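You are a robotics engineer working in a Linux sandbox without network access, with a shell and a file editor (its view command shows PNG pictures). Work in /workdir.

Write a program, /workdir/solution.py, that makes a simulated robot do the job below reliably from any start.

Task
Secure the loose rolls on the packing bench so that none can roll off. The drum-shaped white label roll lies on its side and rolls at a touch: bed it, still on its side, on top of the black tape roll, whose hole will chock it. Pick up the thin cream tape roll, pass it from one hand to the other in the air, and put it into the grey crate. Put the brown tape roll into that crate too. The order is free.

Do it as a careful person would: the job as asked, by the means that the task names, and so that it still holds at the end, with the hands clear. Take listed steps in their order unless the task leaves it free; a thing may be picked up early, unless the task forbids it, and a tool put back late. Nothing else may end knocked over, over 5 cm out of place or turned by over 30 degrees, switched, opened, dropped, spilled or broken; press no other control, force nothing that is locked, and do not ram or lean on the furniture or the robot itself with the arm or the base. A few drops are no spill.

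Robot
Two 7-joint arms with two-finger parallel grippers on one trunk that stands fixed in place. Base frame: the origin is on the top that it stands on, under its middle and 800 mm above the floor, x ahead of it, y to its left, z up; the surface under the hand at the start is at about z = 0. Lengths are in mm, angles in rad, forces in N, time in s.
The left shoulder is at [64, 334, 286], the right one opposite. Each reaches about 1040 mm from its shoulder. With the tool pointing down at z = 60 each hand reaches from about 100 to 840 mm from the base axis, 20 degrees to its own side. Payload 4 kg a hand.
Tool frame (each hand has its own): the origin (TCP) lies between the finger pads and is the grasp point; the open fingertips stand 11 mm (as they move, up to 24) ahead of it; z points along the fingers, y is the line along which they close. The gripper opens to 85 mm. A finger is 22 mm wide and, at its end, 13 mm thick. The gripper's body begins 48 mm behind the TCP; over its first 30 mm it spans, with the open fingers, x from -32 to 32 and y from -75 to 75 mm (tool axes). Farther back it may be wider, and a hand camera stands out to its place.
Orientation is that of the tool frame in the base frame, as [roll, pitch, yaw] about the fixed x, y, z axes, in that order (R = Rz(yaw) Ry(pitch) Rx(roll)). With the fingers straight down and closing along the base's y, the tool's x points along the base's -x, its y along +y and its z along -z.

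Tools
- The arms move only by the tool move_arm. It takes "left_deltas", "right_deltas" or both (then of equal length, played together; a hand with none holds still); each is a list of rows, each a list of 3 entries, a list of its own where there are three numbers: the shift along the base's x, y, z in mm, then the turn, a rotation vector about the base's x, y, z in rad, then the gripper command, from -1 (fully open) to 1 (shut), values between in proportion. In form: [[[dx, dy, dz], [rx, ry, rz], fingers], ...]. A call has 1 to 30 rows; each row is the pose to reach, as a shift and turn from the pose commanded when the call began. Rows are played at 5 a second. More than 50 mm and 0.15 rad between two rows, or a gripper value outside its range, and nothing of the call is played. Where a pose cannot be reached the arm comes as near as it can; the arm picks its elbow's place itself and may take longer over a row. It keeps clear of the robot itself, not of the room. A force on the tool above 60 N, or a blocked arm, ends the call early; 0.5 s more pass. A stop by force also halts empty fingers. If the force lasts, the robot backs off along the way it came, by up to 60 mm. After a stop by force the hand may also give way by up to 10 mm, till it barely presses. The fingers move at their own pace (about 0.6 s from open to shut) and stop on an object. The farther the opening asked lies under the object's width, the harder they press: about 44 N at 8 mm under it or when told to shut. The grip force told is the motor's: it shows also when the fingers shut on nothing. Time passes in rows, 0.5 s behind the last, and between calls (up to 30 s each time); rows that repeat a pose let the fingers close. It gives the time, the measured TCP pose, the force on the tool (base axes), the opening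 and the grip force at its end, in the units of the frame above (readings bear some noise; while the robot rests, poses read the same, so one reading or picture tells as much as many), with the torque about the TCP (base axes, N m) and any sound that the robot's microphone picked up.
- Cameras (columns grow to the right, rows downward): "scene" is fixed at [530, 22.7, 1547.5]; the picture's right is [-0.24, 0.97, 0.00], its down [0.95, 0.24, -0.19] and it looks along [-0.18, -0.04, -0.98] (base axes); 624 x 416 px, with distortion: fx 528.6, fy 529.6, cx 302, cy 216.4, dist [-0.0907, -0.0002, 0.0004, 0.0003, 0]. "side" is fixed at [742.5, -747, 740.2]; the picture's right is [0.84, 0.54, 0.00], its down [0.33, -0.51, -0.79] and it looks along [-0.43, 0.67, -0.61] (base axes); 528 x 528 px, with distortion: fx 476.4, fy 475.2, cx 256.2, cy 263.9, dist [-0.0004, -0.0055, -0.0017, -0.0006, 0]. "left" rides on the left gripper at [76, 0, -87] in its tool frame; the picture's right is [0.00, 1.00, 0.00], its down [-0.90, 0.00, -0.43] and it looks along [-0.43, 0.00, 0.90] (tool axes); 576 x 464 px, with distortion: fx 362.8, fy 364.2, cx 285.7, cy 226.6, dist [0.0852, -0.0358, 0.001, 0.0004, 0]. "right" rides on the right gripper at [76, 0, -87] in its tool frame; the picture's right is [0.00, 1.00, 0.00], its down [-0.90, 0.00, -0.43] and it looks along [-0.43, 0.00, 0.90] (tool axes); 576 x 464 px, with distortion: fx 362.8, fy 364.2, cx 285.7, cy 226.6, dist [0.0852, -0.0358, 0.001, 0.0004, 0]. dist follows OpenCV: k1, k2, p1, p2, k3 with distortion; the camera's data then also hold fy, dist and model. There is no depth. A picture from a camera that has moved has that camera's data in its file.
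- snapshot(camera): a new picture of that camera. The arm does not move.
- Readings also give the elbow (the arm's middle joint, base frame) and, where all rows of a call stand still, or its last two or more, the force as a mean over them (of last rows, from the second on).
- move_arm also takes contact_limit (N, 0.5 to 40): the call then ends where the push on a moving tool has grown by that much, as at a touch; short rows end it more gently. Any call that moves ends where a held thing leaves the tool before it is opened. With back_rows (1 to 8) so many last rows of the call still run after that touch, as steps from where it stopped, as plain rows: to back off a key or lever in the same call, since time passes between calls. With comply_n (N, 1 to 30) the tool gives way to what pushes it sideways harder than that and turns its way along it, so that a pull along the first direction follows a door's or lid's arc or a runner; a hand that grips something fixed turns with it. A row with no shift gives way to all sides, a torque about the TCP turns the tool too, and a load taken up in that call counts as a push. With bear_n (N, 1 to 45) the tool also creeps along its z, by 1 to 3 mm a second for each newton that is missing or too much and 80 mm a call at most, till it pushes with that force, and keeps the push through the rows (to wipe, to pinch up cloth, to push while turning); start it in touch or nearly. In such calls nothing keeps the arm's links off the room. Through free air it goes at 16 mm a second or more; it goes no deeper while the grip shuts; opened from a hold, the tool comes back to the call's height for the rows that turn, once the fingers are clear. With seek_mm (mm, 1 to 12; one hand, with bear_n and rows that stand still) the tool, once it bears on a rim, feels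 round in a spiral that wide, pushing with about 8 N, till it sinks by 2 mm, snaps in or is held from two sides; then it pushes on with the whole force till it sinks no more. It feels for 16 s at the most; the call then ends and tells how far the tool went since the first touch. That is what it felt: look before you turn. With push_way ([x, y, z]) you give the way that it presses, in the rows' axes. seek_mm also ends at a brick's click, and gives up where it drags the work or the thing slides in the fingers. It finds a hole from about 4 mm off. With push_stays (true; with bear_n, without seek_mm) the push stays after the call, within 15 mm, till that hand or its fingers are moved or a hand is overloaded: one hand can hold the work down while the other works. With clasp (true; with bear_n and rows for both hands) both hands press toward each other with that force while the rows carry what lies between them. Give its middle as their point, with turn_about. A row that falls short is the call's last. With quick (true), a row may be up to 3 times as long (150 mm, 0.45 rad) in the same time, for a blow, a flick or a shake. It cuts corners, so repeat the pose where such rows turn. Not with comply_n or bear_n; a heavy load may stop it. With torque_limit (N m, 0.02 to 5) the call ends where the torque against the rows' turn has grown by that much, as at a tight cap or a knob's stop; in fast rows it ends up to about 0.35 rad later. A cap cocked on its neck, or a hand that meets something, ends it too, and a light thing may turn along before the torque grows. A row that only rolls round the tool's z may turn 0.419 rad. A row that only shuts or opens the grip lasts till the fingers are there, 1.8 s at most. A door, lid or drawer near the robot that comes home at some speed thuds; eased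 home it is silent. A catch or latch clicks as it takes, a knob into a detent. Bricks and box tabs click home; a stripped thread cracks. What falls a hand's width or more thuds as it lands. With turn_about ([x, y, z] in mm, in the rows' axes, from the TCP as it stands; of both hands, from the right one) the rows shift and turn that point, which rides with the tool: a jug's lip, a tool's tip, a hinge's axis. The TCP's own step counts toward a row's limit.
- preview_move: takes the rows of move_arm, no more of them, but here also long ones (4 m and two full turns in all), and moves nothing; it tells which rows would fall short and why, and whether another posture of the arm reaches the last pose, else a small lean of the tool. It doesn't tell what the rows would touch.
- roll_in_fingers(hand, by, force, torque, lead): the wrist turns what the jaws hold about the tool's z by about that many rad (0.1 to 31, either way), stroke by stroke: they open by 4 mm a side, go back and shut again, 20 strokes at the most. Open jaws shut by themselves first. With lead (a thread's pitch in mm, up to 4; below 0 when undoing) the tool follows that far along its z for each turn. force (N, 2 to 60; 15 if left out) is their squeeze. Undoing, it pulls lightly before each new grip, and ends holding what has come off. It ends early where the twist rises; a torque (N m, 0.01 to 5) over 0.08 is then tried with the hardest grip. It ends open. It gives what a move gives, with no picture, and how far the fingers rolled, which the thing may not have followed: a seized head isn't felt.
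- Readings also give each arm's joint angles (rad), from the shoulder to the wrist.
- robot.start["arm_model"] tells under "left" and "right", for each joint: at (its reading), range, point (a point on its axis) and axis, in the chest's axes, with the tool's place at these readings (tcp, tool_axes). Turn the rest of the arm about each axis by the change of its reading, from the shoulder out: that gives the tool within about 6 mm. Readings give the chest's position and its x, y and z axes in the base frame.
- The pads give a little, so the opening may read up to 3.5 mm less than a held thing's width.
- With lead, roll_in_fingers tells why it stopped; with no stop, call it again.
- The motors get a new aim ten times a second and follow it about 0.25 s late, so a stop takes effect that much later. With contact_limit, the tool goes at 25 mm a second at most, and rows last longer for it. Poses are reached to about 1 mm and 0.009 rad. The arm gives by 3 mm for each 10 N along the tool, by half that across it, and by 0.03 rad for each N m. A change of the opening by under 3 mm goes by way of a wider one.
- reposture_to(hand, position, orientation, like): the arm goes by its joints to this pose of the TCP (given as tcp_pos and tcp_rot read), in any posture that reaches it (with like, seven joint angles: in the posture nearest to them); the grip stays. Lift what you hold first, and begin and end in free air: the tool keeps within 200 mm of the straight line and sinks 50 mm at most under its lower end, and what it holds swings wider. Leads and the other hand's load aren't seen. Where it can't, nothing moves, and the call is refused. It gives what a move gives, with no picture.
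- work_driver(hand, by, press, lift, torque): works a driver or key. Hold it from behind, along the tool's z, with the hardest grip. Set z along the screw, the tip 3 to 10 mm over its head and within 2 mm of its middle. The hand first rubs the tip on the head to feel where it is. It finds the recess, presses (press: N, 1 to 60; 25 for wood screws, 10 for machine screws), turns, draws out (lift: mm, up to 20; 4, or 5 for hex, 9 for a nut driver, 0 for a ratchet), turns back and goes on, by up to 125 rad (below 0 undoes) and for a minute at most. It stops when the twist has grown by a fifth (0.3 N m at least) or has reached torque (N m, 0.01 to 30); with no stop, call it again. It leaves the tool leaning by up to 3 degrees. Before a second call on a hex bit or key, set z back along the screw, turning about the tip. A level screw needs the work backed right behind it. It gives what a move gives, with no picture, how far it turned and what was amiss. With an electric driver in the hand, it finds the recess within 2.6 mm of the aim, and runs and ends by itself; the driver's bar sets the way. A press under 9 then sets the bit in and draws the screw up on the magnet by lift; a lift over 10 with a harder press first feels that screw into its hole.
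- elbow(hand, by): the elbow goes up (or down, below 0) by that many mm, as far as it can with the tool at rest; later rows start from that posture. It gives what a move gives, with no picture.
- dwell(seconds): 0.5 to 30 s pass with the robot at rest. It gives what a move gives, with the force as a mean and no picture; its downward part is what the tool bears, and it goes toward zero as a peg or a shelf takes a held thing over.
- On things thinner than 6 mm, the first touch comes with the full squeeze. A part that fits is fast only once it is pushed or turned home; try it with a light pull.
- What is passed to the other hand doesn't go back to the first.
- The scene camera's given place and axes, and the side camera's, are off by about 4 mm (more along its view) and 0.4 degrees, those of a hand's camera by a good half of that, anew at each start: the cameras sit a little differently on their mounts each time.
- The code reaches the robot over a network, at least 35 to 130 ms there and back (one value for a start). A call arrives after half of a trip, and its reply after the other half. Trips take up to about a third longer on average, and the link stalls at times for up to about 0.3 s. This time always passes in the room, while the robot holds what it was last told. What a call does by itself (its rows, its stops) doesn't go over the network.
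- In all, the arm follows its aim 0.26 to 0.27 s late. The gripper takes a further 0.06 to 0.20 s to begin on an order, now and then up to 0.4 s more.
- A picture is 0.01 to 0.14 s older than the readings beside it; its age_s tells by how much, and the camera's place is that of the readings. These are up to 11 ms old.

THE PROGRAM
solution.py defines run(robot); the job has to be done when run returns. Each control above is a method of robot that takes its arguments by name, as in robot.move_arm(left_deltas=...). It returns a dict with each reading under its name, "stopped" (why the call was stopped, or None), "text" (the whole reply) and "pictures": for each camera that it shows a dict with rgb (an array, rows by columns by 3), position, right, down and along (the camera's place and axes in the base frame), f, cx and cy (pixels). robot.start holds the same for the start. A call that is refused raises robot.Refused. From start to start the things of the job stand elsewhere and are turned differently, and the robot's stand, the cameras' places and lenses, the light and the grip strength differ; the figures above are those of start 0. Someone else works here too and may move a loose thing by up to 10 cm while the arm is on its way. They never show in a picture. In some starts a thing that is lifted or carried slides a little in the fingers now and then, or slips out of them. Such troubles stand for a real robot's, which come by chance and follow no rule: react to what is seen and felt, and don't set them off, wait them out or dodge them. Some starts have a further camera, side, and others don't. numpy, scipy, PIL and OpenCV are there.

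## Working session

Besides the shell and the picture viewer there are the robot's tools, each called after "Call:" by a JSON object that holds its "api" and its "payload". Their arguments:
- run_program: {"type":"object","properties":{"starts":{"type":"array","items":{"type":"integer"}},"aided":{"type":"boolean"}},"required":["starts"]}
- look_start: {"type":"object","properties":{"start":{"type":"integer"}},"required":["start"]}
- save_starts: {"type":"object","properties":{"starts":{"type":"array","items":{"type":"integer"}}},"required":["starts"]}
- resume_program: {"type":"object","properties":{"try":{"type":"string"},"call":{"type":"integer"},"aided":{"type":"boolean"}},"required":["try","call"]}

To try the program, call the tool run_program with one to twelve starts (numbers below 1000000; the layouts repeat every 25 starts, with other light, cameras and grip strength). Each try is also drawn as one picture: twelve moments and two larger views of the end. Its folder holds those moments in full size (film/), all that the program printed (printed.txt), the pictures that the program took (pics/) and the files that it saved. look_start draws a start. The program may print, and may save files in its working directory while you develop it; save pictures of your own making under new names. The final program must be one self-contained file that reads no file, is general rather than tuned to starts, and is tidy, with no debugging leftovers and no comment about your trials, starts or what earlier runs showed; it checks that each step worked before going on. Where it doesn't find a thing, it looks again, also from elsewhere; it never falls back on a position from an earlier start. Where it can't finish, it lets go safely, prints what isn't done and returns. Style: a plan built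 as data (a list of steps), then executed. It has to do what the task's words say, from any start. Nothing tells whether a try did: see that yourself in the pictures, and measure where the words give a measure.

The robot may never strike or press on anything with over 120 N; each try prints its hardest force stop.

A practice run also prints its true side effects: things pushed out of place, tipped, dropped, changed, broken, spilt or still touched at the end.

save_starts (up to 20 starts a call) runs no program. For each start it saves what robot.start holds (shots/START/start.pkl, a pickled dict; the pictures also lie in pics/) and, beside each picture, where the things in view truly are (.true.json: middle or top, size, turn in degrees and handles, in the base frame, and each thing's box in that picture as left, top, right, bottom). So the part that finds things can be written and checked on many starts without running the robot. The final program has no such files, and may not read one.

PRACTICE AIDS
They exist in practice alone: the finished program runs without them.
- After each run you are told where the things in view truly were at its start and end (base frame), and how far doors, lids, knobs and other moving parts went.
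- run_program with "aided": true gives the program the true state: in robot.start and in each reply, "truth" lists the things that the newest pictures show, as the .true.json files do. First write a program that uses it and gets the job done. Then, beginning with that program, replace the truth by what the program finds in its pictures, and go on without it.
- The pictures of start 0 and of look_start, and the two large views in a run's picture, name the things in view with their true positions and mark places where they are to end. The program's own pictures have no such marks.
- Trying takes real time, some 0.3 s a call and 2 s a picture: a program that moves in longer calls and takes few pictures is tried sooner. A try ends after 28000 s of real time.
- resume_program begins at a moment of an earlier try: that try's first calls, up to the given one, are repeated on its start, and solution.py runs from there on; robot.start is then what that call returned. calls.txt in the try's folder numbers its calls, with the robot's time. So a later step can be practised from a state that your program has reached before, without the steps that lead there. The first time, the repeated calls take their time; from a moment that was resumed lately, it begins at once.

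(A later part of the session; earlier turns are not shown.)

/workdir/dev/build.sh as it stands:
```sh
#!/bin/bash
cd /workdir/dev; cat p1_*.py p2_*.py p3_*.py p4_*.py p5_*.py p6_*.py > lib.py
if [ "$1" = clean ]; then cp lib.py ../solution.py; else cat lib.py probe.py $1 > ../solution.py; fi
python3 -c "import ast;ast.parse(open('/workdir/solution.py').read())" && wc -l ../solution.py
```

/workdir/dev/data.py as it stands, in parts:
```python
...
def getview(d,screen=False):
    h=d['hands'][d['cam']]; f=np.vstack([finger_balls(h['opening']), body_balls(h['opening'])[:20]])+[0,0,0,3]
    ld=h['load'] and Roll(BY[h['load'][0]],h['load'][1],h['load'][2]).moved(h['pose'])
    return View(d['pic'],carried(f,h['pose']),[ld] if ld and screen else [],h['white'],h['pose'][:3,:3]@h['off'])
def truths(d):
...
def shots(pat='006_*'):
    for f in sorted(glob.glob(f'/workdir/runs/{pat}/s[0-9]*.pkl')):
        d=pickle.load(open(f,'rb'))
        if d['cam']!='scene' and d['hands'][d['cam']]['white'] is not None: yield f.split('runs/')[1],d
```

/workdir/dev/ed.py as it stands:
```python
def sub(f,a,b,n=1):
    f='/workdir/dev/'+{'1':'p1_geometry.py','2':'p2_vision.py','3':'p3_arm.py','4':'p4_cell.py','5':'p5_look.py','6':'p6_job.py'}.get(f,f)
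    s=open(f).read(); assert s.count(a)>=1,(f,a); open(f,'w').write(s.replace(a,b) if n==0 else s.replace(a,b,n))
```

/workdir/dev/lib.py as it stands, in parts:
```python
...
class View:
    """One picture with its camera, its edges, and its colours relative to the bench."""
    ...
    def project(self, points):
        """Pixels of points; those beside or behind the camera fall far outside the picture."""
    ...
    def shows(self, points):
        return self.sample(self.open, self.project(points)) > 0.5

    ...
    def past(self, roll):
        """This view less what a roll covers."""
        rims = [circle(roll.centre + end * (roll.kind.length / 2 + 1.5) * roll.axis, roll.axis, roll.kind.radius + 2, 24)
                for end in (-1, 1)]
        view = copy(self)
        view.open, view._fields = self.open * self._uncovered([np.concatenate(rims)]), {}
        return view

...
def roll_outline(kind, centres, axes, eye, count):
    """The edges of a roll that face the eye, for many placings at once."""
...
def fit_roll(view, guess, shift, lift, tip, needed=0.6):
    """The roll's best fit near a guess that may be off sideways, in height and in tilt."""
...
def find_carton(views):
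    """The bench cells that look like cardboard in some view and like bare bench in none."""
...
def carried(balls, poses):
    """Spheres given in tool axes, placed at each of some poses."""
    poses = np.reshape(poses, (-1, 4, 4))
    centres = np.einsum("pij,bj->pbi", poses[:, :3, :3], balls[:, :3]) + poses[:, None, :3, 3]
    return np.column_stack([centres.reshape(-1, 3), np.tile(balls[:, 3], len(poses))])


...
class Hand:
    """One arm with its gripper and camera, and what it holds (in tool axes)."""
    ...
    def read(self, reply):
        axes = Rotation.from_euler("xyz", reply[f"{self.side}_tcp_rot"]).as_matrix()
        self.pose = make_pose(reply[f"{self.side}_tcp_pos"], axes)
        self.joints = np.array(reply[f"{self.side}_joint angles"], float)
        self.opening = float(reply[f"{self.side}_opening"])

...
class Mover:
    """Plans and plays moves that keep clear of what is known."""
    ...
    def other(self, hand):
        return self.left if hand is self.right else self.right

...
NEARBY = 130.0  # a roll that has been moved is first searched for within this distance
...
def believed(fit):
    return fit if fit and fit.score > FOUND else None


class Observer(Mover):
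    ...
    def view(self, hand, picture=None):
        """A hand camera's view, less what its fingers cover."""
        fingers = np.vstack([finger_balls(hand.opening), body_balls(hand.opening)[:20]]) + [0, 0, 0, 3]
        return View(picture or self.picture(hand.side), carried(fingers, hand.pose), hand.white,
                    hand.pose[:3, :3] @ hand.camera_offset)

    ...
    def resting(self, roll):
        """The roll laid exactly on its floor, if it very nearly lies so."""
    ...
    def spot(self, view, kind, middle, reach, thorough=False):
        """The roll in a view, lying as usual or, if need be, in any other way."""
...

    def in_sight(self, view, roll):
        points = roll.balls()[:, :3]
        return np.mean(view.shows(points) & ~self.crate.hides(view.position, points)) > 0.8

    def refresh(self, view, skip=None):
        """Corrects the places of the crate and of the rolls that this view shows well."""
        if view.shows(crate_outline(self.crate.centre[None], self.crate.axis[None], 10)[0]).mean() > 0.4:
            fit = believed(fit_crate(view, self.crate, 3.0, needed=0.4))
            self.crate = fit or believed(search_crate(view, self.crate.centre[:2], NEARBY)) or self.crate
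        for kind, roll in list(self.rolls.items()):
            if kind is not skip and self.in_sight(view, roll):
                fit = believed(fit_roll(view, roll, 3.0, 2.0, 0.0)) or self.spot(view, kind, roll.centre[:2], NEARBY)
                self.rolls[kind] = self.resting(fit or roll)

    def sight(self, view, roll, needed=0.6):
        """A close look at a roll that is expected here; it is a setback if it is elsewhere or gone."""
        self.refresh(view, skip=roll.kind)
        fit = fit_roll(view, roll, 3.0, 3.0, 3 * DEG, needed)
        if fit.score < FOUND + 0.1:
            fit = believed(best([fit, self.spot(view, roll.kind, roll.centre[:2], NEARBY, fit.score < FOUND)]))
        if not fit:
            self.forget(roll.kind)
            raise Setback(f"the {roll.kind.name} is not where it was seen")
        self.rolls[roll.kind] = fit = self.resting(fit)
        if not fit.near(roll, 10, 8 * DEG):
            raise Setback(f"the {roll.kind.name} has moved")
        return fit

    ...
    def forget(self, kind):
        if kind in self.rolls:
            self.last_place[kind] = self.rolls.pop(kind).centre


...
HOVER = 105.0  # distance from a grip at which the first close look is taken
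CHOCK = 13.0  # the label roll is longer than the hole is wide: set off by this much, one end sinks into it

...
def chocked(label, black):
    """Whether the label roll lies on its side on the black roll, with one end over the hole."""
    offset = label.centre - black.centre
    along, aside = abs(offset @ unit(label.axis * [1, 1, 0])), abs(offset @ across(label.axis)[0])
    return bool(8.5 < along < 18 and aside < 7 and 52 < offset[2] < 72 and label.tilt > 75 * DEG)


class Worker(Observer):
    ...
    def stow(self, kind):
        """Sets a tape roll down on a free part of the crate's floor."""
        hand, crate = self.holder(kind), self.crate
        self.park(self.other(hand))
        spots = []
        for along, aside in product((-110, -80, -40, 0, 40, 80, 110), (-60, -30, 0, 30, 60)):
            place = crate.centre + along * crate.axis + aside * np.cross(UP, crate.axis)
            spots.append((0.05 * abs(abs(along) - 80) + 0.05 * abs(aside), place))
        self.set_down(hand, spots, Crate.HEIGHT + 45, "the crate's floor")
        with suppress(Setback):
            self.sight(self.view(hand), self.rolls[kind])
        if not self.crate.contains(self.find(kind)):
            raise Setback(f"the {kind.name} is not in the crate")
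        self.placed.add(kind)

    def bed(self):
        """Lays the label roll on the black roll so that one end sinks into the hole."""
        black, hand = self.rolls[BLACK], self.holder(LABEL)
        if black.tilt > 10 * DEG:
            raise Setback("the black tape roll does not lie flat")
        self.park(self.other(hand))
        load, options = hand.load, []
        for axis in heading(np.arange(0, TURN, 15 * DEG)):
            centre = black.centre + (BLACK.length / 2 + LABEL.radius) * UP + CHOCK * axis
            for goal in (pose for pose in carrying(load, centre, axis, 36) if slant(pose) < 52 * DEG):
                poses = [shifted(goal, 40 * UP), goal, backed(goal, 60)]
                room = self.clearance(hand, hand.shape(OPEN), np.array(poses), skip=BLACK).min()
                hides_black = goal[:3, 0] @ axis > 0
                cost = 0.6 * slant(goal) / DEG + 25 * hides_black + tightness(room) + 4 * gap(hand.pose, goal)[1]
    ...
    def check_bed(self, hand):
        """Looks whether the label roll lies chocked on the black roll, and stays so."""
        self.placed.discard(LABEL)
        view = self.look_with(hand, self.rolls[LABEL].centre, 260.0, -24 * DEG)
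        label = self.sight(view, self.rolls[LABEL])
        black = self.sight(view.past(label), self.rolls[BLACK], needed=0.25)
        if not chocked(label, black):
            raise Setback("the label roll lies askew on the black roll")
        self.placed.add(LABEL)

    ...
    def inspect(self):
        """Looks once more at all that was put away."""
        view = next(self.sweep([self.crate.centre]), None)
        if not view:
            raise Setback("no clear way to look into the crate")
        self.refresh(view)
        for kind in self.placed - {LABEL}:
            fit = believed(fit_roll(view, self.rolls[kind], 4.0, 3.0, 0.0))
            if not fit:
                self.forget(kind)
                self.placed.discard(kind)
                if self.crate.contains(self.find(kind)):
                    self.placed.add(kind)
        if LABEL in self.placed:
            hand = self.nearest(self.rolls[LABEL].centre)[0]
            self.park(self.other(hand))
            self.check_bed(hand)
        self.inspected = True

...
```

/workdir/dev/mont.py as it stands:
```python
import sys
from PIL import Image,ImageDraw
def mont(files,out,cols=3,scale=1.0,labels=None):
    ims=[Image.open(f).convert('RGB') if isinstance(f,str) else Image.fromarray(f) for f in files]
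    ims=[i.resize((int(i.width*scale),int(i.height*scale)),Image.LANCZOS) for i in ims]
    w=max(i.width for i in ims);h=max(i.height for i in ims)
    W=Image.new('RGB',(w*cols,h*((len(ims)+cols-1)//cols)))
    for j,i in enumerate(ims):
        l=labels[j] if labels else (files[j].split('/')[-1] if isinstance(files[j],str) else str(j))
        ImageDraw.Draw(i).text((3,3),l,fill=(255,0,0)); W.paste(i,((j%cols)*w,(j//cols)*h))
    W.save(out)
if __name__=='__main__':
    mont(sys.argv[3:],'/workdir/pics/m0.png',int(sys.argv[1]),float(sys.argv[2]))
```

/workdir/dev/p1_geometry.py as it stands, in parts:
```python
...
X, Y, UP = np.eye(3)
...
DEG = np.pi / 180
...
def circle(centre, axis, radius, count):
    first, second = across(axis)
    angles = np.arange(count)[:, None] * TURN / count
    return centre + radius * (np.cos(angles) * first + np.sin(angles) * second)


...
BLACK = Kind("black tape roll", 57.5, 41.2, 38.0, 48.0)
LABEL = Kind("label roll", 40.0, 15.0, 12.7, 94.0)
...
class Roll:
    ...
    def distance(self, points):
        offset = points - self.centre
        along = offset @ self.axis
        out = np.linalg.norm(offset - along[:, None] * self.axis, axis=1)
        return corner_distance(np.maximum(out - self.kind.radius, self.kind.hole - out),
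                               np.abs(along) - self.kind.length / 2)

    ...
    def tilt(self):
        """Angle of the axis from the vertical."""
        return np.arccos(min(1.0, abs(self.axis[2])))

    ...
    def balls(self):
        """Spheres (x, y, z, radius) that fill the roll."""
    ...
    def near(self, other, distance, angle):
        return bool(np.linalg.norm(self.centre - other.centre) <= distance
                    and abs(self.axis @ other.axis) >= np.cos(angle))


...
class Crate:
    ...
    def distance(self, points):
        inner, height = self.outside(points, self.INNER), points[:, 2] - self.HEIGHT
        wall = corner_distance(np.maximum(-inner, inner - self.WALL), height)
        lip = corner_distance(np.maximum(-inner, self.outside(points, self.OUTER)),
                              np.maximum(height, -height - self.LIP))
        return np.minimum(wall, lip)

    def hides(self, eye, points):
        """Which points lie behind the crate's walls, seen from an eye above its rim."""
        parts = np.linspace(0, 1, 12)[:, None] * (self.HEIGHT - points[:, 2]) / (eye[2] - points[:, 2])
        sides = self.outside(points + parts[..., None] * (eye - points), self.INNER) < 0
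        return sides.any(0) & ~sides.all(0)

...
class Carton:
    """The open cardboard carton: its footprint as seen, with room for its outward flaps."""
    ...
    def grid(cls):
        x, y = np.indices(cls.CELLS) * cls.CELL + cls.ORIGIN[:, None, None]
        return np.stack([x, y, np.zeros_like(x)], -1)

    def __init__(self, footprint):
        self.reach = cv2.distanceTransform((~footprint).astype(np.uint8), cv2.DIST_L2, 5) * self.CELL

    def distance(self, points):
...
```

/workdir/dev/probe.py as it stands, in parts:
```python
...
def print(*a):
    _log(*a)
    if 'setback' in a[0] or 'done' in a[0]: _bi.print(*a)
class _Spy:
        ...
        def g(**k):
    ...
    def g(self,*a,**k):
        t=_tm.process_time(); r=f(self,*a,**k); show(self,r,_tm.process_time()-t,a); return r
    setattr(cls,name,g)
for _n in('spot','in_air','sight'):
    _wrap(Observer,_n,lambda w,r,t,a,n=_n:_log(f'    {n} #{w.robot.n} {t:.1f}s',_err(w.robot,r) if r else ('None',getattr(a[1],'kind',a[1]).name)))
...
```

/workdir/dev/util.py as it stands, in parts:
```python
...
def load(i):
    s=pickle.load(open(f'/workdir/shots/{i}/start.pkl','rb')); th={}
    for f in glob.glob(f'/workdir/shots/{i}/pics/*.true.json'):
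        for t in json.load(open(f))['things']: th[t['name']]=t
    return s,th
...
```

```bash
cd /workdir/runs; grep -B14 -A22 "setback" 007_start10/log.txt | cut -c1-200; cat ../dev/f70.txt; cat ../dev/data.py ../dev/show.py
```

```text
    chose the cream tape roll: right cost 0 0.1s slant 0 x[ 0. -1.  0.]
    sight #18 0.2s cream s0.51 c[ 343.4 -260.4   12.5] tilt0.0 yaw0 ERR[ 0.4 -0.4 -0.5] T(9,0)
      m #19 t50.4 move r [ 390 -260   64] o46.5 F[0.1 0.7 0.4] q[ 0.1  0.5 -0.1  2.2  0.1  0.4 -1.9]  
    sight #20 0.2s cream s0.49 c[ 343.  -260.1   12.5] tilt0.0 yaw0 ERR[ 0.  -0.1 -0.5] T(9,0)
      m #21 t51.6 move r [ 390 -260   61] o46.5 F[0.9 0.3 0. ] q[ 0.2  0.5 -0.1  2.2  0.1  0.4 -1.9]  
      m #22 t54.0 move r [ 388 -260   27] o46.5 F[ 0.1 -0.3  0.3] q[ 0.2  0.6 -0.1  2.2  0.1  0.3 -1.9]  
      m #23 t55.2 move r [ 388 -259   27] o18.3 F[ 0.7  0.  -0.3] q[ 0.2  0.6 -0.1  2.2  0.1  0.3 -1.9]  
      m #24 t56.4 move r [ 390 -260   47] o18.3 F[ 0.3 -0.6 -1. ] q[ 0.2  0.5 -0.1  2.2  0.1  0.4 -1.9]  
      m #25 t57.8 move r [ 389 -258  107] o18.3 F[-0.2  0.7 -0.9] q[ 0.1  0.4 -0.1  2.1  0.1  0.6 -1.9]  
    in_air #26 0.2s cream s0.49 c[ 342.6 -258.7   93.1] tilt0.2 yaw70 ERR[-0.4 -0.7  0.1] T(8,0)
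    load right cream [ 0.3 46.4 14.5] [  0.1   0.4 -57.3]
pass the cream tape roll to the other hand
      m #28 t61.1 move r [ 391 -260  239] o0.2 F[ 0.8 -0.2  2.2] q[ 0.1  0.2 -0.1  1.9  0.   1.1 -1.8] stopped in row 7 (right hand): the held thing left the tool; the commanded  
      m #30 t63.8 move r [ 390 -260  238] o27.9 F[-0.6 -0.4  0. ] q[ 0.1  0.2 -0.1  1.9  0.   1.1 -1.8]  
  setback: the cream tape roll slipped out of the right hand
pick up the cream tape roll
      m #33 t68.5 move r [ 395 -347  485] o27.9 F[0.8 0.3 0.4] q[-0.1  0.1 -0.   1.2 -0.   1.9 -1. ]  
      m #34 t69.9 move r [ 395 -346  485] o84.9 F[-0.1  1.1 -0.4] q[-0.1  0.1 -0.   1.2 -0.   1.9 -1. ]  
    chose a lookout: right cost 2 0.1s slant 0 x[ 0.5 -0.9  0. ]
    spot #36 2.0s cream s0.46 c[ 382.  -263.7   12.5] tilt0.0 yaw0 ERR[ 2.   0.3 -0.5] T(12,0)
      m #38 t77.5 move r [ 335 -276  134] o84.9 F[0.3 0.9 0.3] q[ 0.1  0.2 -0.1  2.3  0.1  0.6 -1.6]  
      m #39 t78.7 move r [ 335 -274  133] o45.2 F[ 0.5 -0.2  0.7] q[ 0.1  0.2 -0.1  2.3  0.1  0.6 -1.6]  
    chose the cream tape roll: right cost 1 0.1s slant 0 x[ 0.3 -1.   0. ]
    sight #40 0.3s cream s0.51 c[ 380.3 -264.2   12.5] tilt0.0 yaw0 ERR[ 0.3 -0.2 -0.5] T(12,0)
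      m #41 t80.5 move r [ 336 -277   62] o45.2 F[-0.2  0.1  0.8] q[ 0.1  0.4 -0.1  2.4  0.1  0.3 -1.6]  
    sight #42 0.3s cream s0.50 c[ 379.6 -264.2   12.5] tilt0.0 yaw0 ERR[-0.4 -0.2 -0.5] T(12,0)
      m #43 t81.7 move r [ 335 -275   61] o45.2 F[-0.3  0.   0.6] q[ 0.1  0.4 -0.1  2.4  0.1  0.3 -1.6]  
      m #44 t84.0 move r [ 336 -278   28] o45.2 F[-0.8  0.   0.3] q[ 0.2  0.5 -0.   2.4  0.1  0.2 -1.6]  
      m #45 t85.7 move r [ 336 -278   28] o18.9 F[ 0.3  0.  -0.2] q[ 0.2  0.5 -0.   2.4  0.1  0.2 -1.6]  
      m #46 t86.9 move r [ 336 -278   48] o18.9 F[-0.7  0.1 -1.6] q[ 0.1  0.5 -0.   2.4  0.1  0.3 -1.6]  
      m #47 t88.1 move r [ 337 -277  108] o18.9 F[-1.3 -0.5 -1. ] q[ 0.1  0.3 -0.1  2.3  0.1  0.5 -1.6]  
    in_air #48 0.2s cream s0.53 c[ 381.8 -264.8   92.4] tilt0.4 yaw148 ERR[-0.2 -0.8 -0.6] T(9,0)
    load right cream [  0.1 -46.2  15.9] [ -0.1   0.2 -57.3]
pass the cream tape roll to the other hand
      m #50 t94.9 move r [411  58 370] o18.4 F[ 0.5  0.4 -0.8] q[-0.2  0.6 -0.5  2.1 -1.7  1.2 -1.5]  
    chose the hand-over: right cost 3 0.1s slant 90 x[-0.9  0.  -0.5]
    in_air #51 0.2s cream s0.54 c[433.6  74.1 328.8] tilt89.9 yaw90 ERR[-0.4  0.1 -1.2] T(0,90)
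/workdir/dev/lib.py:788: UserWarning: Gimbal lock detected. Setting third angle to zero since it is not possible to uniquely determine all angles.
  if self.take(self.robot.move_arm(**rows, **limits))["stopped"]:
/workdir/dev/lib.py:811: UserWarning: Gimbal lock detected. Setting third angle to zero since it is not possible to uniquely determine all angles.
  reply = self.robot.reposture_to(hand=hand.side, position=pose[:3, 3].tolist(), like=joints.tolist(),
import pickle,glob,numpy as np
from lib import *
np.set_printoptions(precision=2, suppress=True, linewidth=170)
NAMES={'masking tape':CREAM,'parcel tape roll':BROWN,'duct tape':BLACK,'label roll':LABEL}
BY={k.name:k for k in KINDS}
def getview(d,screen=False):
    h=d['hands'][d['cam']]; f=np.vstack([finger_balls(h['opening']), body_balls(h['opening'])[:20]])+[0,0,0,3]
    ld=h['load'] and Roll(BY[h['load'][0]],h['load'][1],h['load'][2]).moved(h['pose'])
    return View(d['pic'],carried(f,h['pose']),[ld] if ld and screen else [],h['white'],h['pose'][:3,:3]@h['off'])
def truths(d):
    out={}
    held={BY[h['load'][0]]:Roll(BY[h['load'][0]],h['load'][1],h['load'][2]).moved(h['pose']) for h in d['hands'].values() if h['load']}
    for t in d['truth'] or []:
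        k=NAMES.get(t['name'])
        if not k: continue
        c=np.array(t['centre'],float)
        if k in held: out[k]=(Roll(k,c,held[k].axis),'held')
        elif k is LABEL: out[k]=(Roll(k,c,heading(np.radians(t['yaw']))),'bench' if c[2]<50 else 'bed')
        elif t['tilt']%180<3 or t['tilt']%180>177: out[k]=(Roll(k,c,UP),'crate' if c[2]>k.length/2+2.5 else 'bench')
    return out
def shots(pat='006_*'):
    for f in sorted(glob.glob(f'/workdir/runs/{pat}/s[0-9]*.pkl')):
        d=pickle.load(open(f,'rb'))
        if d['cam']!='scene' and d['hands'][d['cam']]['white'] is not None: yield f.split('runs/')[1],d
import sys,pickle,glob
from mont import mont
def find(spec):
    r,s,n=spec.split(':'); return glob.glob(f'/workdir/runs/{int(r):03d}_start{s}/s{int(n):03d}_*.pkl')[0]
if __name__=='__main__':
    a=sys.argv[3:]; mont([pickle.load(open(find(x),'rb'))['pic']['rgb'] for x in a],'/workdir/pics/m0.png',int(sys.argv[1]),float(sys.argv[2]),a)
```

```bash
cd /workdir/dev; python3 - <<'E'
from ed import sub
s=open('data.py').read()
s=s.replace("""    return View(d['pic'],carried(f,h['pose']),[ld] if ld and screen else [],h['white'],h['pose'][:3,:3]@h['off'])""","""    v=View(d['pic'],carried(f,h['pose']),h['white'],h['pose'][:3,:3]@h['off'])
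    return v.past(ld) if ld and screen else v""")
s+='''
def get(spec):
    r,s,n=spec.split(':'); return pickle.load(open(glob.glob(f'/workdir/runs/{int(r):03d}_start{s}/s{int(n):03d}_*.pkl')[0],'rb'))
def known(d,k): return Roll(k,*d['rolls'][k.name])
def draw(d,rolls,v=None):
    v=v or getview(d); im=cv2.resize(np.array(d['pic']['rgb']),None,fx=2,fy=2,interpolation=cv2.INTER_CUBIC)
    for r,col in zip(rolls,[(255,0,0),(0,200,0),(0,0,255),(255,0,255)]):
        p,t,w=roll_outline(r.kind,r.centre[None],r.axis[None],v.position,60)
        for q in v.project(p[0][w[0]>0.1]): cv2.circle(im,(int(q[0]*2+.5),int(q[1]*2+.5)),1,col,-1)
    return im
'''
open('data.py','w').write(s)
E
cat > t5.py <<'E'
from data import *
from mont import mont
ims=[]
for sp in ['7:7:110','7:7:136','7:11:108','7:9:120']:
    d=get(sp); v=getview(d); g=known(d,LABEL); f=fit_roll(v,g,3,3,3*DEG)
    print(sp,g.centre,g.axis,'fit',f.centre,f.axis,round(f.score,2),round(f.tilt/DEG,1),[(t['name'],t['centre'],t['yaw']) for t in d['truth'] if t['name'] in('label roll','duct tape')])
    ims.append(draw(d,[f]))
mont(ims,'/workdir/pics/m0.png',2,0.7,list('abcd'))
E
python3 t5.py
```

```text
7:7:110 [461.85 -91.58  87.87] [ 0.87  0.5  -0.  ] fit [461.84 -89.43  84.54] [ 0.85  0.5  -0.15] 0.44 81.4 [('label roll', [462.0, -88.0, 85.0], -149.0), ('duct tape', [474.0, -82.0, 24.0], 75.0)]
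7:7:136 [462.83 -88.94  87.47] [ 0.87  0.5  -0.  ] fit [462.67 -89.11  84.31] [ 0.85  0.5  -0.16] 0.42 81.0 [('label roll', [463.0, -88.0, 85.0], -149.0), ('duct tape', [474.0, -82.0, 24.0], 75.0)]
7:11:108 [ 480.29 -116.24   87.73] [-0.71  0.71  0.  ] fit [ 481.13 -117.46   85.05] [-0.69  0.68  0.25] 0.46 75.5 [('label roll', [480.0, -117.0, 84.0], -45.0), ('duct tape', [490.0, -126.0, 24.0], -180.0)]
7:9:120 [ 538.64 -155.21   87.19] [ 0.97  0.26 -0.  ] fit [ 540.19 -153.57   83.97] [ 0.96  0.27 -0.05] 0.45 86.9 [('label roll', [540.0, -153.0, 86.0], -164.0), ('duct tape', [550.0, -150.0, 24.0], 90.0)]
```

View /workdir/pics/m0.png

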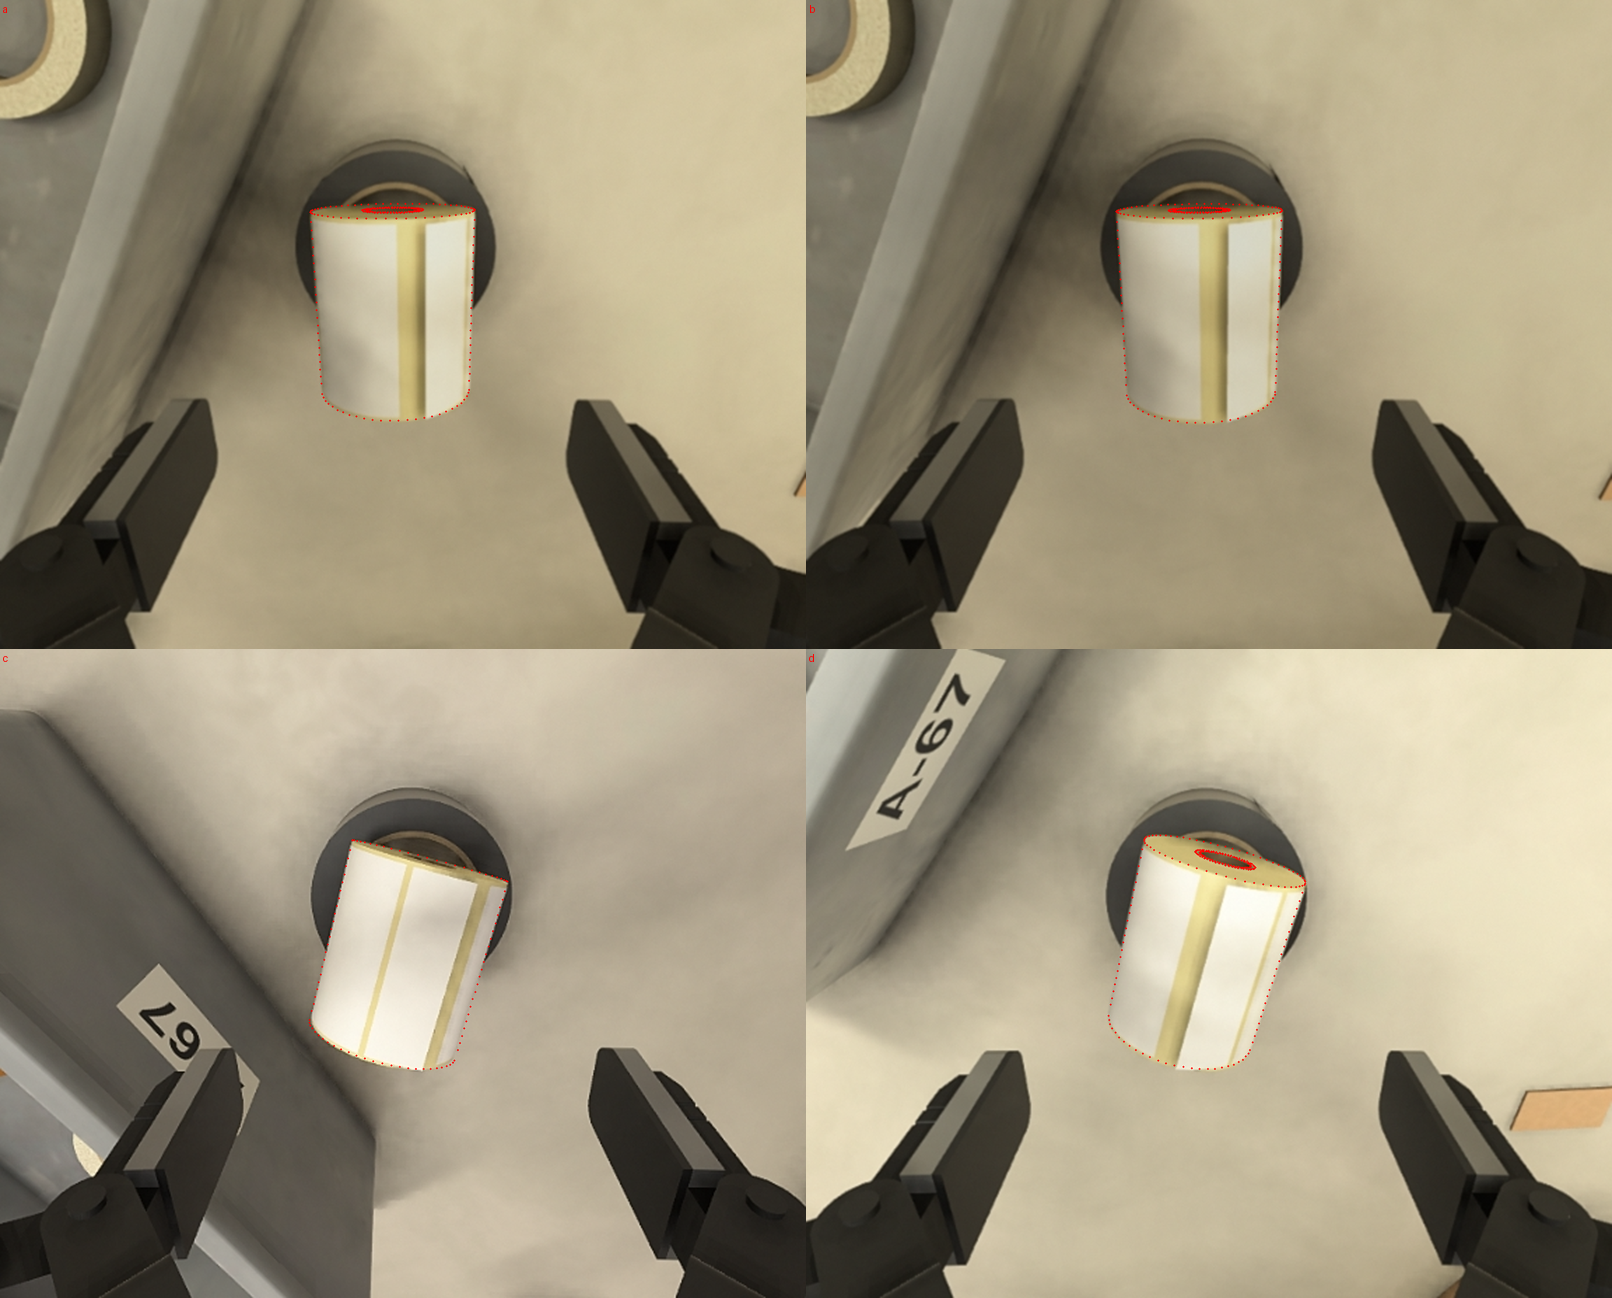

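```bash
cd /workdir/dev; python3 - <<'E'
from ed import sub
sub('1','''        self.reach = cv2.distanceTransform((~footprint).astype(np.uint8), cv2.DIST_L2, 5) * self.CELL
''','''        cells = cv2.distanceTransform((~footprint).astype(np.uint8), cv2.DIST_L2, 5)
        self.reach = np.minimum(cells, max(self.CELLS)) * self.CELL
''')
sub('5','''    def in_sight(self, view, roll):
        points = roll.balls()[:, :3]
        return np.mean(view.shows(points) & ~self.crate.hides(view.position, points)) > 0.8
''','''    def in_sight(self, view, roll):
        points = roll.balls()[:, :3]
        covered = any(other.distance(points + 30 * UP).min() < 0 for other in self.rolls.values()
                      if other.centre[2] > roll.centre[2] + 20)
        return not covered and np.mean(view.shows(points) & ~self.crate.hides(view.position, points)) > 0.8

    def refit(self, view, roll, needed=0.6):
        """The fit at the known place; a roll that rests on its floor is taken to keep its tilt."""
        loose = self.resting(roll) is roll
        return fit_roll(view, roll, 3.0, 3.0 if loose else 1.5, 4 * DEG * loose, needed)
''')
sub('5','''                fit = believed(fit_roll(view, roll, 3.0, 2.0, 0.0)) or self.spot(view, kind, roll.centre[:2], NEARBY)
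''','''                fit = believed(self.refit(view, roll)) or self.spot(view, kind, roll.centre[:2], NEARBY)
''')
sub('5','''    def sight(self, view, roll, needed=0.6):
        """A close look at a roll that is expected here; it is a setback if it is elsewhere or gone."""
        self.refresh(view, skip=roll.kind)
        fit = fit_roll(view, roll, 3.0, 3.0, 3 * DEG, needed)
''','''    def locate(self, view, roll, needed=0.6):
        """A close look at a roll that is expected here or nearby; it is a setback if it is gone."""
        self.refresh(view, skip=roll.kind)
        fit = self.refit(view, roll, needed)
''')
sub('5','''        self.rolls[roll.kind] = fit = self.resting(fit)
        if not fit.near(roll, 10, 8 * DEG):
''','''        self.rolls[roll.kind] = self.resting(fit)
        return self.rolls[roll.kind]

    def sight(self, view, roll, needed=0.6):
        """A close look at a roll; it is a setback if it is not in its known place."""
        fit = self.locate(view, roll, needed)
        if not fit.near(roll, 10, 8 * DEG):
''')
sub('6','''CHOCK = 13.0''','''CHOCK = 12.0''')
sub('6','''8.5 < along < 18 and aside < 7 and 52 < offset[2] < 72 and label.tilt > 75 * DEG''','''8 < along < 15.5 and aside < 6 and 52 < offset[2] < 72 and label.tilt > 78 * DEG''')
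sub('6','''            self.sight(self.view(hand), self.rolls[kind])
''','''            self.locate(self.view(hand), self.rolls[kind])
''')
sub('6','''        if black.tilt > 10 * DEG:
''','''        if black.tilt > 10 * DEG:
            self.forget(BLACK)
''')
sub('6','''        label = self.sight(view, self.rolls[LABEL])
        black = self.sight(view.past(label), self.rolls[BLACK], needed=0.25)
''','''        label = self.locate(view, self.rolls[LABEL])
        black = self.locate(view.past(label), self.rolls[BLACK], needed=0.25)
''')
sub('6','''believed(fit_roll(view, self.rolls[kind], 4.0, 3.0, 0.0))''','''believed(self.refit(view, self.rolls[kind]))''')
E
sed -i "s/for _n in('spot','in_air','sight')/for _n in('spot','in_air','locate')/" probe.py; ./build.sh
cat > t6.py <<'E'
from data import *
import sys
rows=[]
for f,d in shots('007_*'):
    by=d['by']; T=truths(d)
    if not('bed' in by or 'check_bed' in by) or BLACK not in T: continue
    v=getview(d,screen=True)
    if 'check_bed' in by:
        lab=fit_roll(v,known(d,LABEL),3,3,4*DEG); v=v.past(lab)
    g=Roll(BLACK,T[BLACK][0].centre+[1.5,-1.5,0],UP)
    out=[]
    for lift in (1.5,0.0):
        r=fit_roll(v,g,3,lift,0,0.2); out+=[*(r.centre-T[BLACK][0].centre),r.score]
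    rows.append(out+['check_bed' in by])
    if 'check_bed' in by and LABEL in T: print(f,np.array(out),'label',lab.centre-T[LABEL][0].centre,round(90-lab.tilt/DEG,1),round(lab.score,2),round(np.linalg.norm((T[LABEL][0].centre-T[BLACK][0].centre)[:2]),1))
r=np.array(rows)
for k in (0,1): print(k,np.abs(r[r[:,-1]==k]).max(0),r[r[:,-1]==k].std(0),r[r[:,-1]==k].min(0))
E
python3 t6.py; cat f70.txt
```

```text
1583 ../solution.py
007_start10/s129_right.pkl [ 1.8  -0.46 -0.27  0.54  1.8  -0.49  0.    0.54] label [ 1.24 -0.6  -0.14] 5.8 0.55 12.1
007_start10/s141_right.pkl [ 1.14 -1.13  0.34  0.52  1.11 -1.08  0.    0.52] label [ 0.73 -1.1  -0.27] 5.7 0.48 12.1
007_start11/s108_right.pkl [ 1.26 -0.98  0.01  0.55  1.25 -0.97  0.    0.55] label [ 1.13 -0.47  1.01] 14.5 0.46 13.5
007_start11/s134_right.pkl [ 0.34 -1.36  0.13  0.54  0.32 -1.35  0.    0.54] label [ 0.82 -0.88 -0.36] 3.7 0.49 12.0
007_start11/s146_right.pkl [-0.31 -1.41  0.31  0.51 -0.28 -1.36  0.    0.51] label [ 0.34 -0.93 -0.  ] 3.8 0.46 12.0
007_start14/s113_right.pkl [-0.45  0.88 -0.06  0.57 -0.45  0.88  0.    0.57] label [-0.75  1.03 -0.24] 5.8 0.51 12.2
007_start14/s125_right.pkl [-0.66 -1.33  3.72  0.56 -0.32 -0.69  0.    0.55] label [-0.61 -0.29 -0.23] 5.9 0.5 12.2
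007_start20/s117_right.pkl [-0.67  1.21 -0.99  0.54 -0.63  1.07  0.    0.53] label [-0.29  0.69 -1.08] 5.6 0.47 12.2
007_start20/s129_right.pkl [-0.65  1.31 -0.92  0.53 -0.66  1.18  0.    0.53] label [-0.33  0.82 -1.33] 5.8 0.48 12.2
007_start3/s109_right.pkl [ 0.64 -0.07 -0.9   0.57  0.72 -0.15  0.    0.56] label [ 0.02  0.04 -0.32] 3.6 0.54 11.2
007_start3/s121_right.pkl [ 0.26 -0.5  -0.86  0.5   0.28 -0.49  0.    0.5 ] label [-0.39 -0.36 -0.39] 3.6 0.53 11.2
007_start4/s113_right.pkl [0.18 0.3  0.03 0.58 0.18 0.31 0.   0.58] label [ 0.19  0.18 -1.03] 5.4 0.51 11.7
007_start4/s125_right.pkl [ 0.63  0.51 -1.36  0.51  0.67  0.22  0.    0.5 ] label [ 0.55  0.43 -0.62] 5.3 0.56 11.7
007_start5/s115_right.pkl [-1.07 -0.16 -0.39  0.58 -1.01 -0.15  0.    0.57] label [-0.83  0.41 -1.23] 5.4 0.48 12.2
007_start5/s127_right.pkl [-0.11 -1.48  2.5   0.52  0.1  -1.01  0.    0.51] label [ 0.58 -0.12 -0.92] 5.1 0.52 12.2
007_start6/s108_right.pkl [ 0.3  -0.93 -0.81  0.49  0.35 -1.03  0.    0.49] label [ 0.29 -0.52 -0.42] 6.6 0.48 12.6
007_start6/s120_right.pkl [ 0.9  -0.81 -0.66  0.56  0.88 -0.94  0.    0.56] label [ 0.67 -0.29 -0.69] 6.9 0.53 12.6
007_start7/s110_right.pkl [-0.65 -1.11 -0.34  0.56 -0.6  -1.1   0.    0.56] label [-0.17 -1.43 -0.51] 8.6 0.44 13.4
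007_start7/s136_right.pkl [ 0.21 -0.76 -0.58  0.55  0.33 -0.74  0.    0.55] label [ 0.71 -0.54 -0.18] 13.6 0.41 12.5
007_start7/s162_right.pkl [ 0.   -1.39 -0.94  0.55  0.06 -1.33  0.    0.54] label [-0.43 -0.47 -0.77] 5.4 0.49 12.2
007_start7/s174_right.pkl [ 0.78 -0.12  0.96  0.54  0.9   0.06  0.    0.54] label [-0.    0.66 -0.63] 4.9 0.51 12.2
007_start8/s110_right.pkl [-0.39  0.45  0.33  0.57 -0.38  0.44  0.    0.57] label [ 0.17  0.32 -1.75] 5.7 0.46 12.2
007_start8/s122_right.pkl [-1.26 -0.09  2.07  0.47 -0.94  0.35  0.    0.47] label [-0.12  0.84 -1.49] 5.0 0.53 12.2
007_start9/s120_right.pkl [ 1.28  0.02 -0.77  0.58  1.34  0.08  0.    0.58] label [ 0.19 -0.57 -2.03] 3.1 0.45 10.4
007_start9/s155_right.pkl [ 1.41 -0.7   0.3   0.59  1.37 -0.68  0.    0.59] label [ 0.4  -0.1  -1.56] 5.2 0.41 11.0
007_start9/s167_right.pkl [ 0.58 -1.33  0.94  0.53  0.75 -1.15  0.    0.52] label [-0.37 -0.25 -0.85] 5.3 0.59 11.0
0 [1.03 1.34 1.26 0.65 1.02 1.32 0.   0.64 0.  ] [0.5  0.65 0.4  0.04 0.5  0.64 0.   0.04 0.  ] [-0.94 -1.34 -0.32  0.48 -0.93 -1.32  0.    0.46  0.  ]
1 [1.8  1.48 3.72 0.59 1.8  1.36 0.   0.59 1.  ] [0.79 0.82 1.16 0.03 0.76 0.76 0.   0.03 0.  ] [-1.26 -1.48 -1.36  0.47 -1.01 -1.36  0.    0.47  1.  ]
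/workdir/dev/lib.py:788: UserWarning: Gimbal lock detected. Setting third angle to zero since it is not possible to uniquely determine all angles.
  if self.take(self.robot.move_arm(**rows, **limits))["stopped"]:
/workdir/dev/lib.py:811: UserWarning: Gimbal lock detected. Setting third angle to zero since it is not possible to uniquely determine all angles.
  reply = self.robot.reposture_to(hand=hand.side, position=pose[:3, 3].tolist(), like=joints.tolist(),
```

```bash
cd /workdir/dev; cat > t7.py <<'E'
from data import *
from mont import mont
import sys
ims=[];names=[]
for run in sorted(glob.glob(f'/workdir/runs/{sys.argv[1]}_*')):
    fs=sorted(glob.glob(run+'/s[0-9]*.pkl'))[:4]; ds=[pickle.load(open(f,'rb')) for f in fs]
    st=pickle.load(open(run+'/start.pkl','rb'))
    def sc(d):
        hs=[Hand(st,s) for s in('left','right')]
        for h in hs: h.pose,h.joints,h.opening=(d['hands'][h.side][k] for k in('pose','joints','opening'))
        return View(d['pic'],np.vstack([h.balls() for h in hs]+[Mover.MAST]))
    vs=[sc(d) if d['cam']=='scene' else getview(d) for d in ds]
    a=find_carton(vs[:1]).reach==0; b=find_carton(vs[1:]).reach==0; g=Carton.grid()
    ext=lambda m:(g[m][:,:2].min(0),g[m][:,:2].max(0),m.sum()) if m.any() else None
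    print(run[-11:],ext(a),ext(b))
    if not a.any(): ims.append(ds[0]['pic']['rgb']); names.append(run[-7:])
if ims: mont(ims,'/workdir/pics/m0.png',2,1,names)
E
python3 t7.py 007
```

```text
007_start10 (array([  -10., -1000.]), array([ 450., -660.]), np.int64(724)) (array([ 220., -830.]), array([ 580., -570.]), np.int64(476))
007_start11 (array([ -200., -1000.]), array([ 390., -560.]), np.int64(2331)) (array([ -140., -1000.]), array([ 390., -560.]), np.int64(1057))
007_start14 (array([ -200., -1000.]), array([ 390., -550.]), np.int64(2435)) (array([ -200., -1000.]), array([ 390., -560.]), np.int64(2189))
007_start20 (array([  180., -1000.]), array([ 420., -560.]), np.int64(838)) (array([ -10., -950.]), array([ 390., -560.]), np.int64(846))
007_start24 (array([   50., -1000.]), array([ 390., -570.]), np.int64(961)) (array([ -200., -1000.]), array([ 390., -570.]), np.int64(1056))
/007_start3 (array([ 160., -800.]), array([ 380., -560.]), np.int64(472)) (array([-130., -800.]), array([ 380., -560.]), np.int64(658))
/007_start4 (array([ -200., -1000.]), array([ 390., -570.]), np.int64(2310)) (array([ -130., -1000.]), array([ 390., -570.]), np.int64(1043))
/007_start5 (array([-150., -890.]), array([ 390., -570.]), np.int64(888)) None
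/007_start6 None None
/007_start7 None (array([ 220., -860.]), array([ 600., -570.]), np.int64(526))
/007_start8 (array([ -200., -1000.]), array([ 380., -580.]), np.int64(1498)) (array([ -200., -1000.]), array([ 380., -580.]), np.int64(1980))
/007_start9 (array([  -40., -1000.]), array([ 440., -570.]), np.int64(1450)) (array([  240., -1000.]), array([ 440., -570.]), np.int64(424))
```

```bash
cd /workdir/dev; cat > t8.py <<'E'
from data import *
from mont import mont
import sys
ims=[];names=[]
for s in sys.argv[1:]:
    run=f'/workdir/runs/007_start{s}'
    fs=sorted(glob.glob(run+'/s[0-9]*.pkl'))[:4]; ds=[pickle.load(open(f,'rb')) for f in fs]
    for i in (0,2,3): ims.append(ds[i]['pic']['rgb']); names.append(fs[i][-22:])
mont(ims,'/workdir/pics/m0.png',3,0.9,names)
E
python3 t8.py 5 6 7 10
```

```text
(no output)
```

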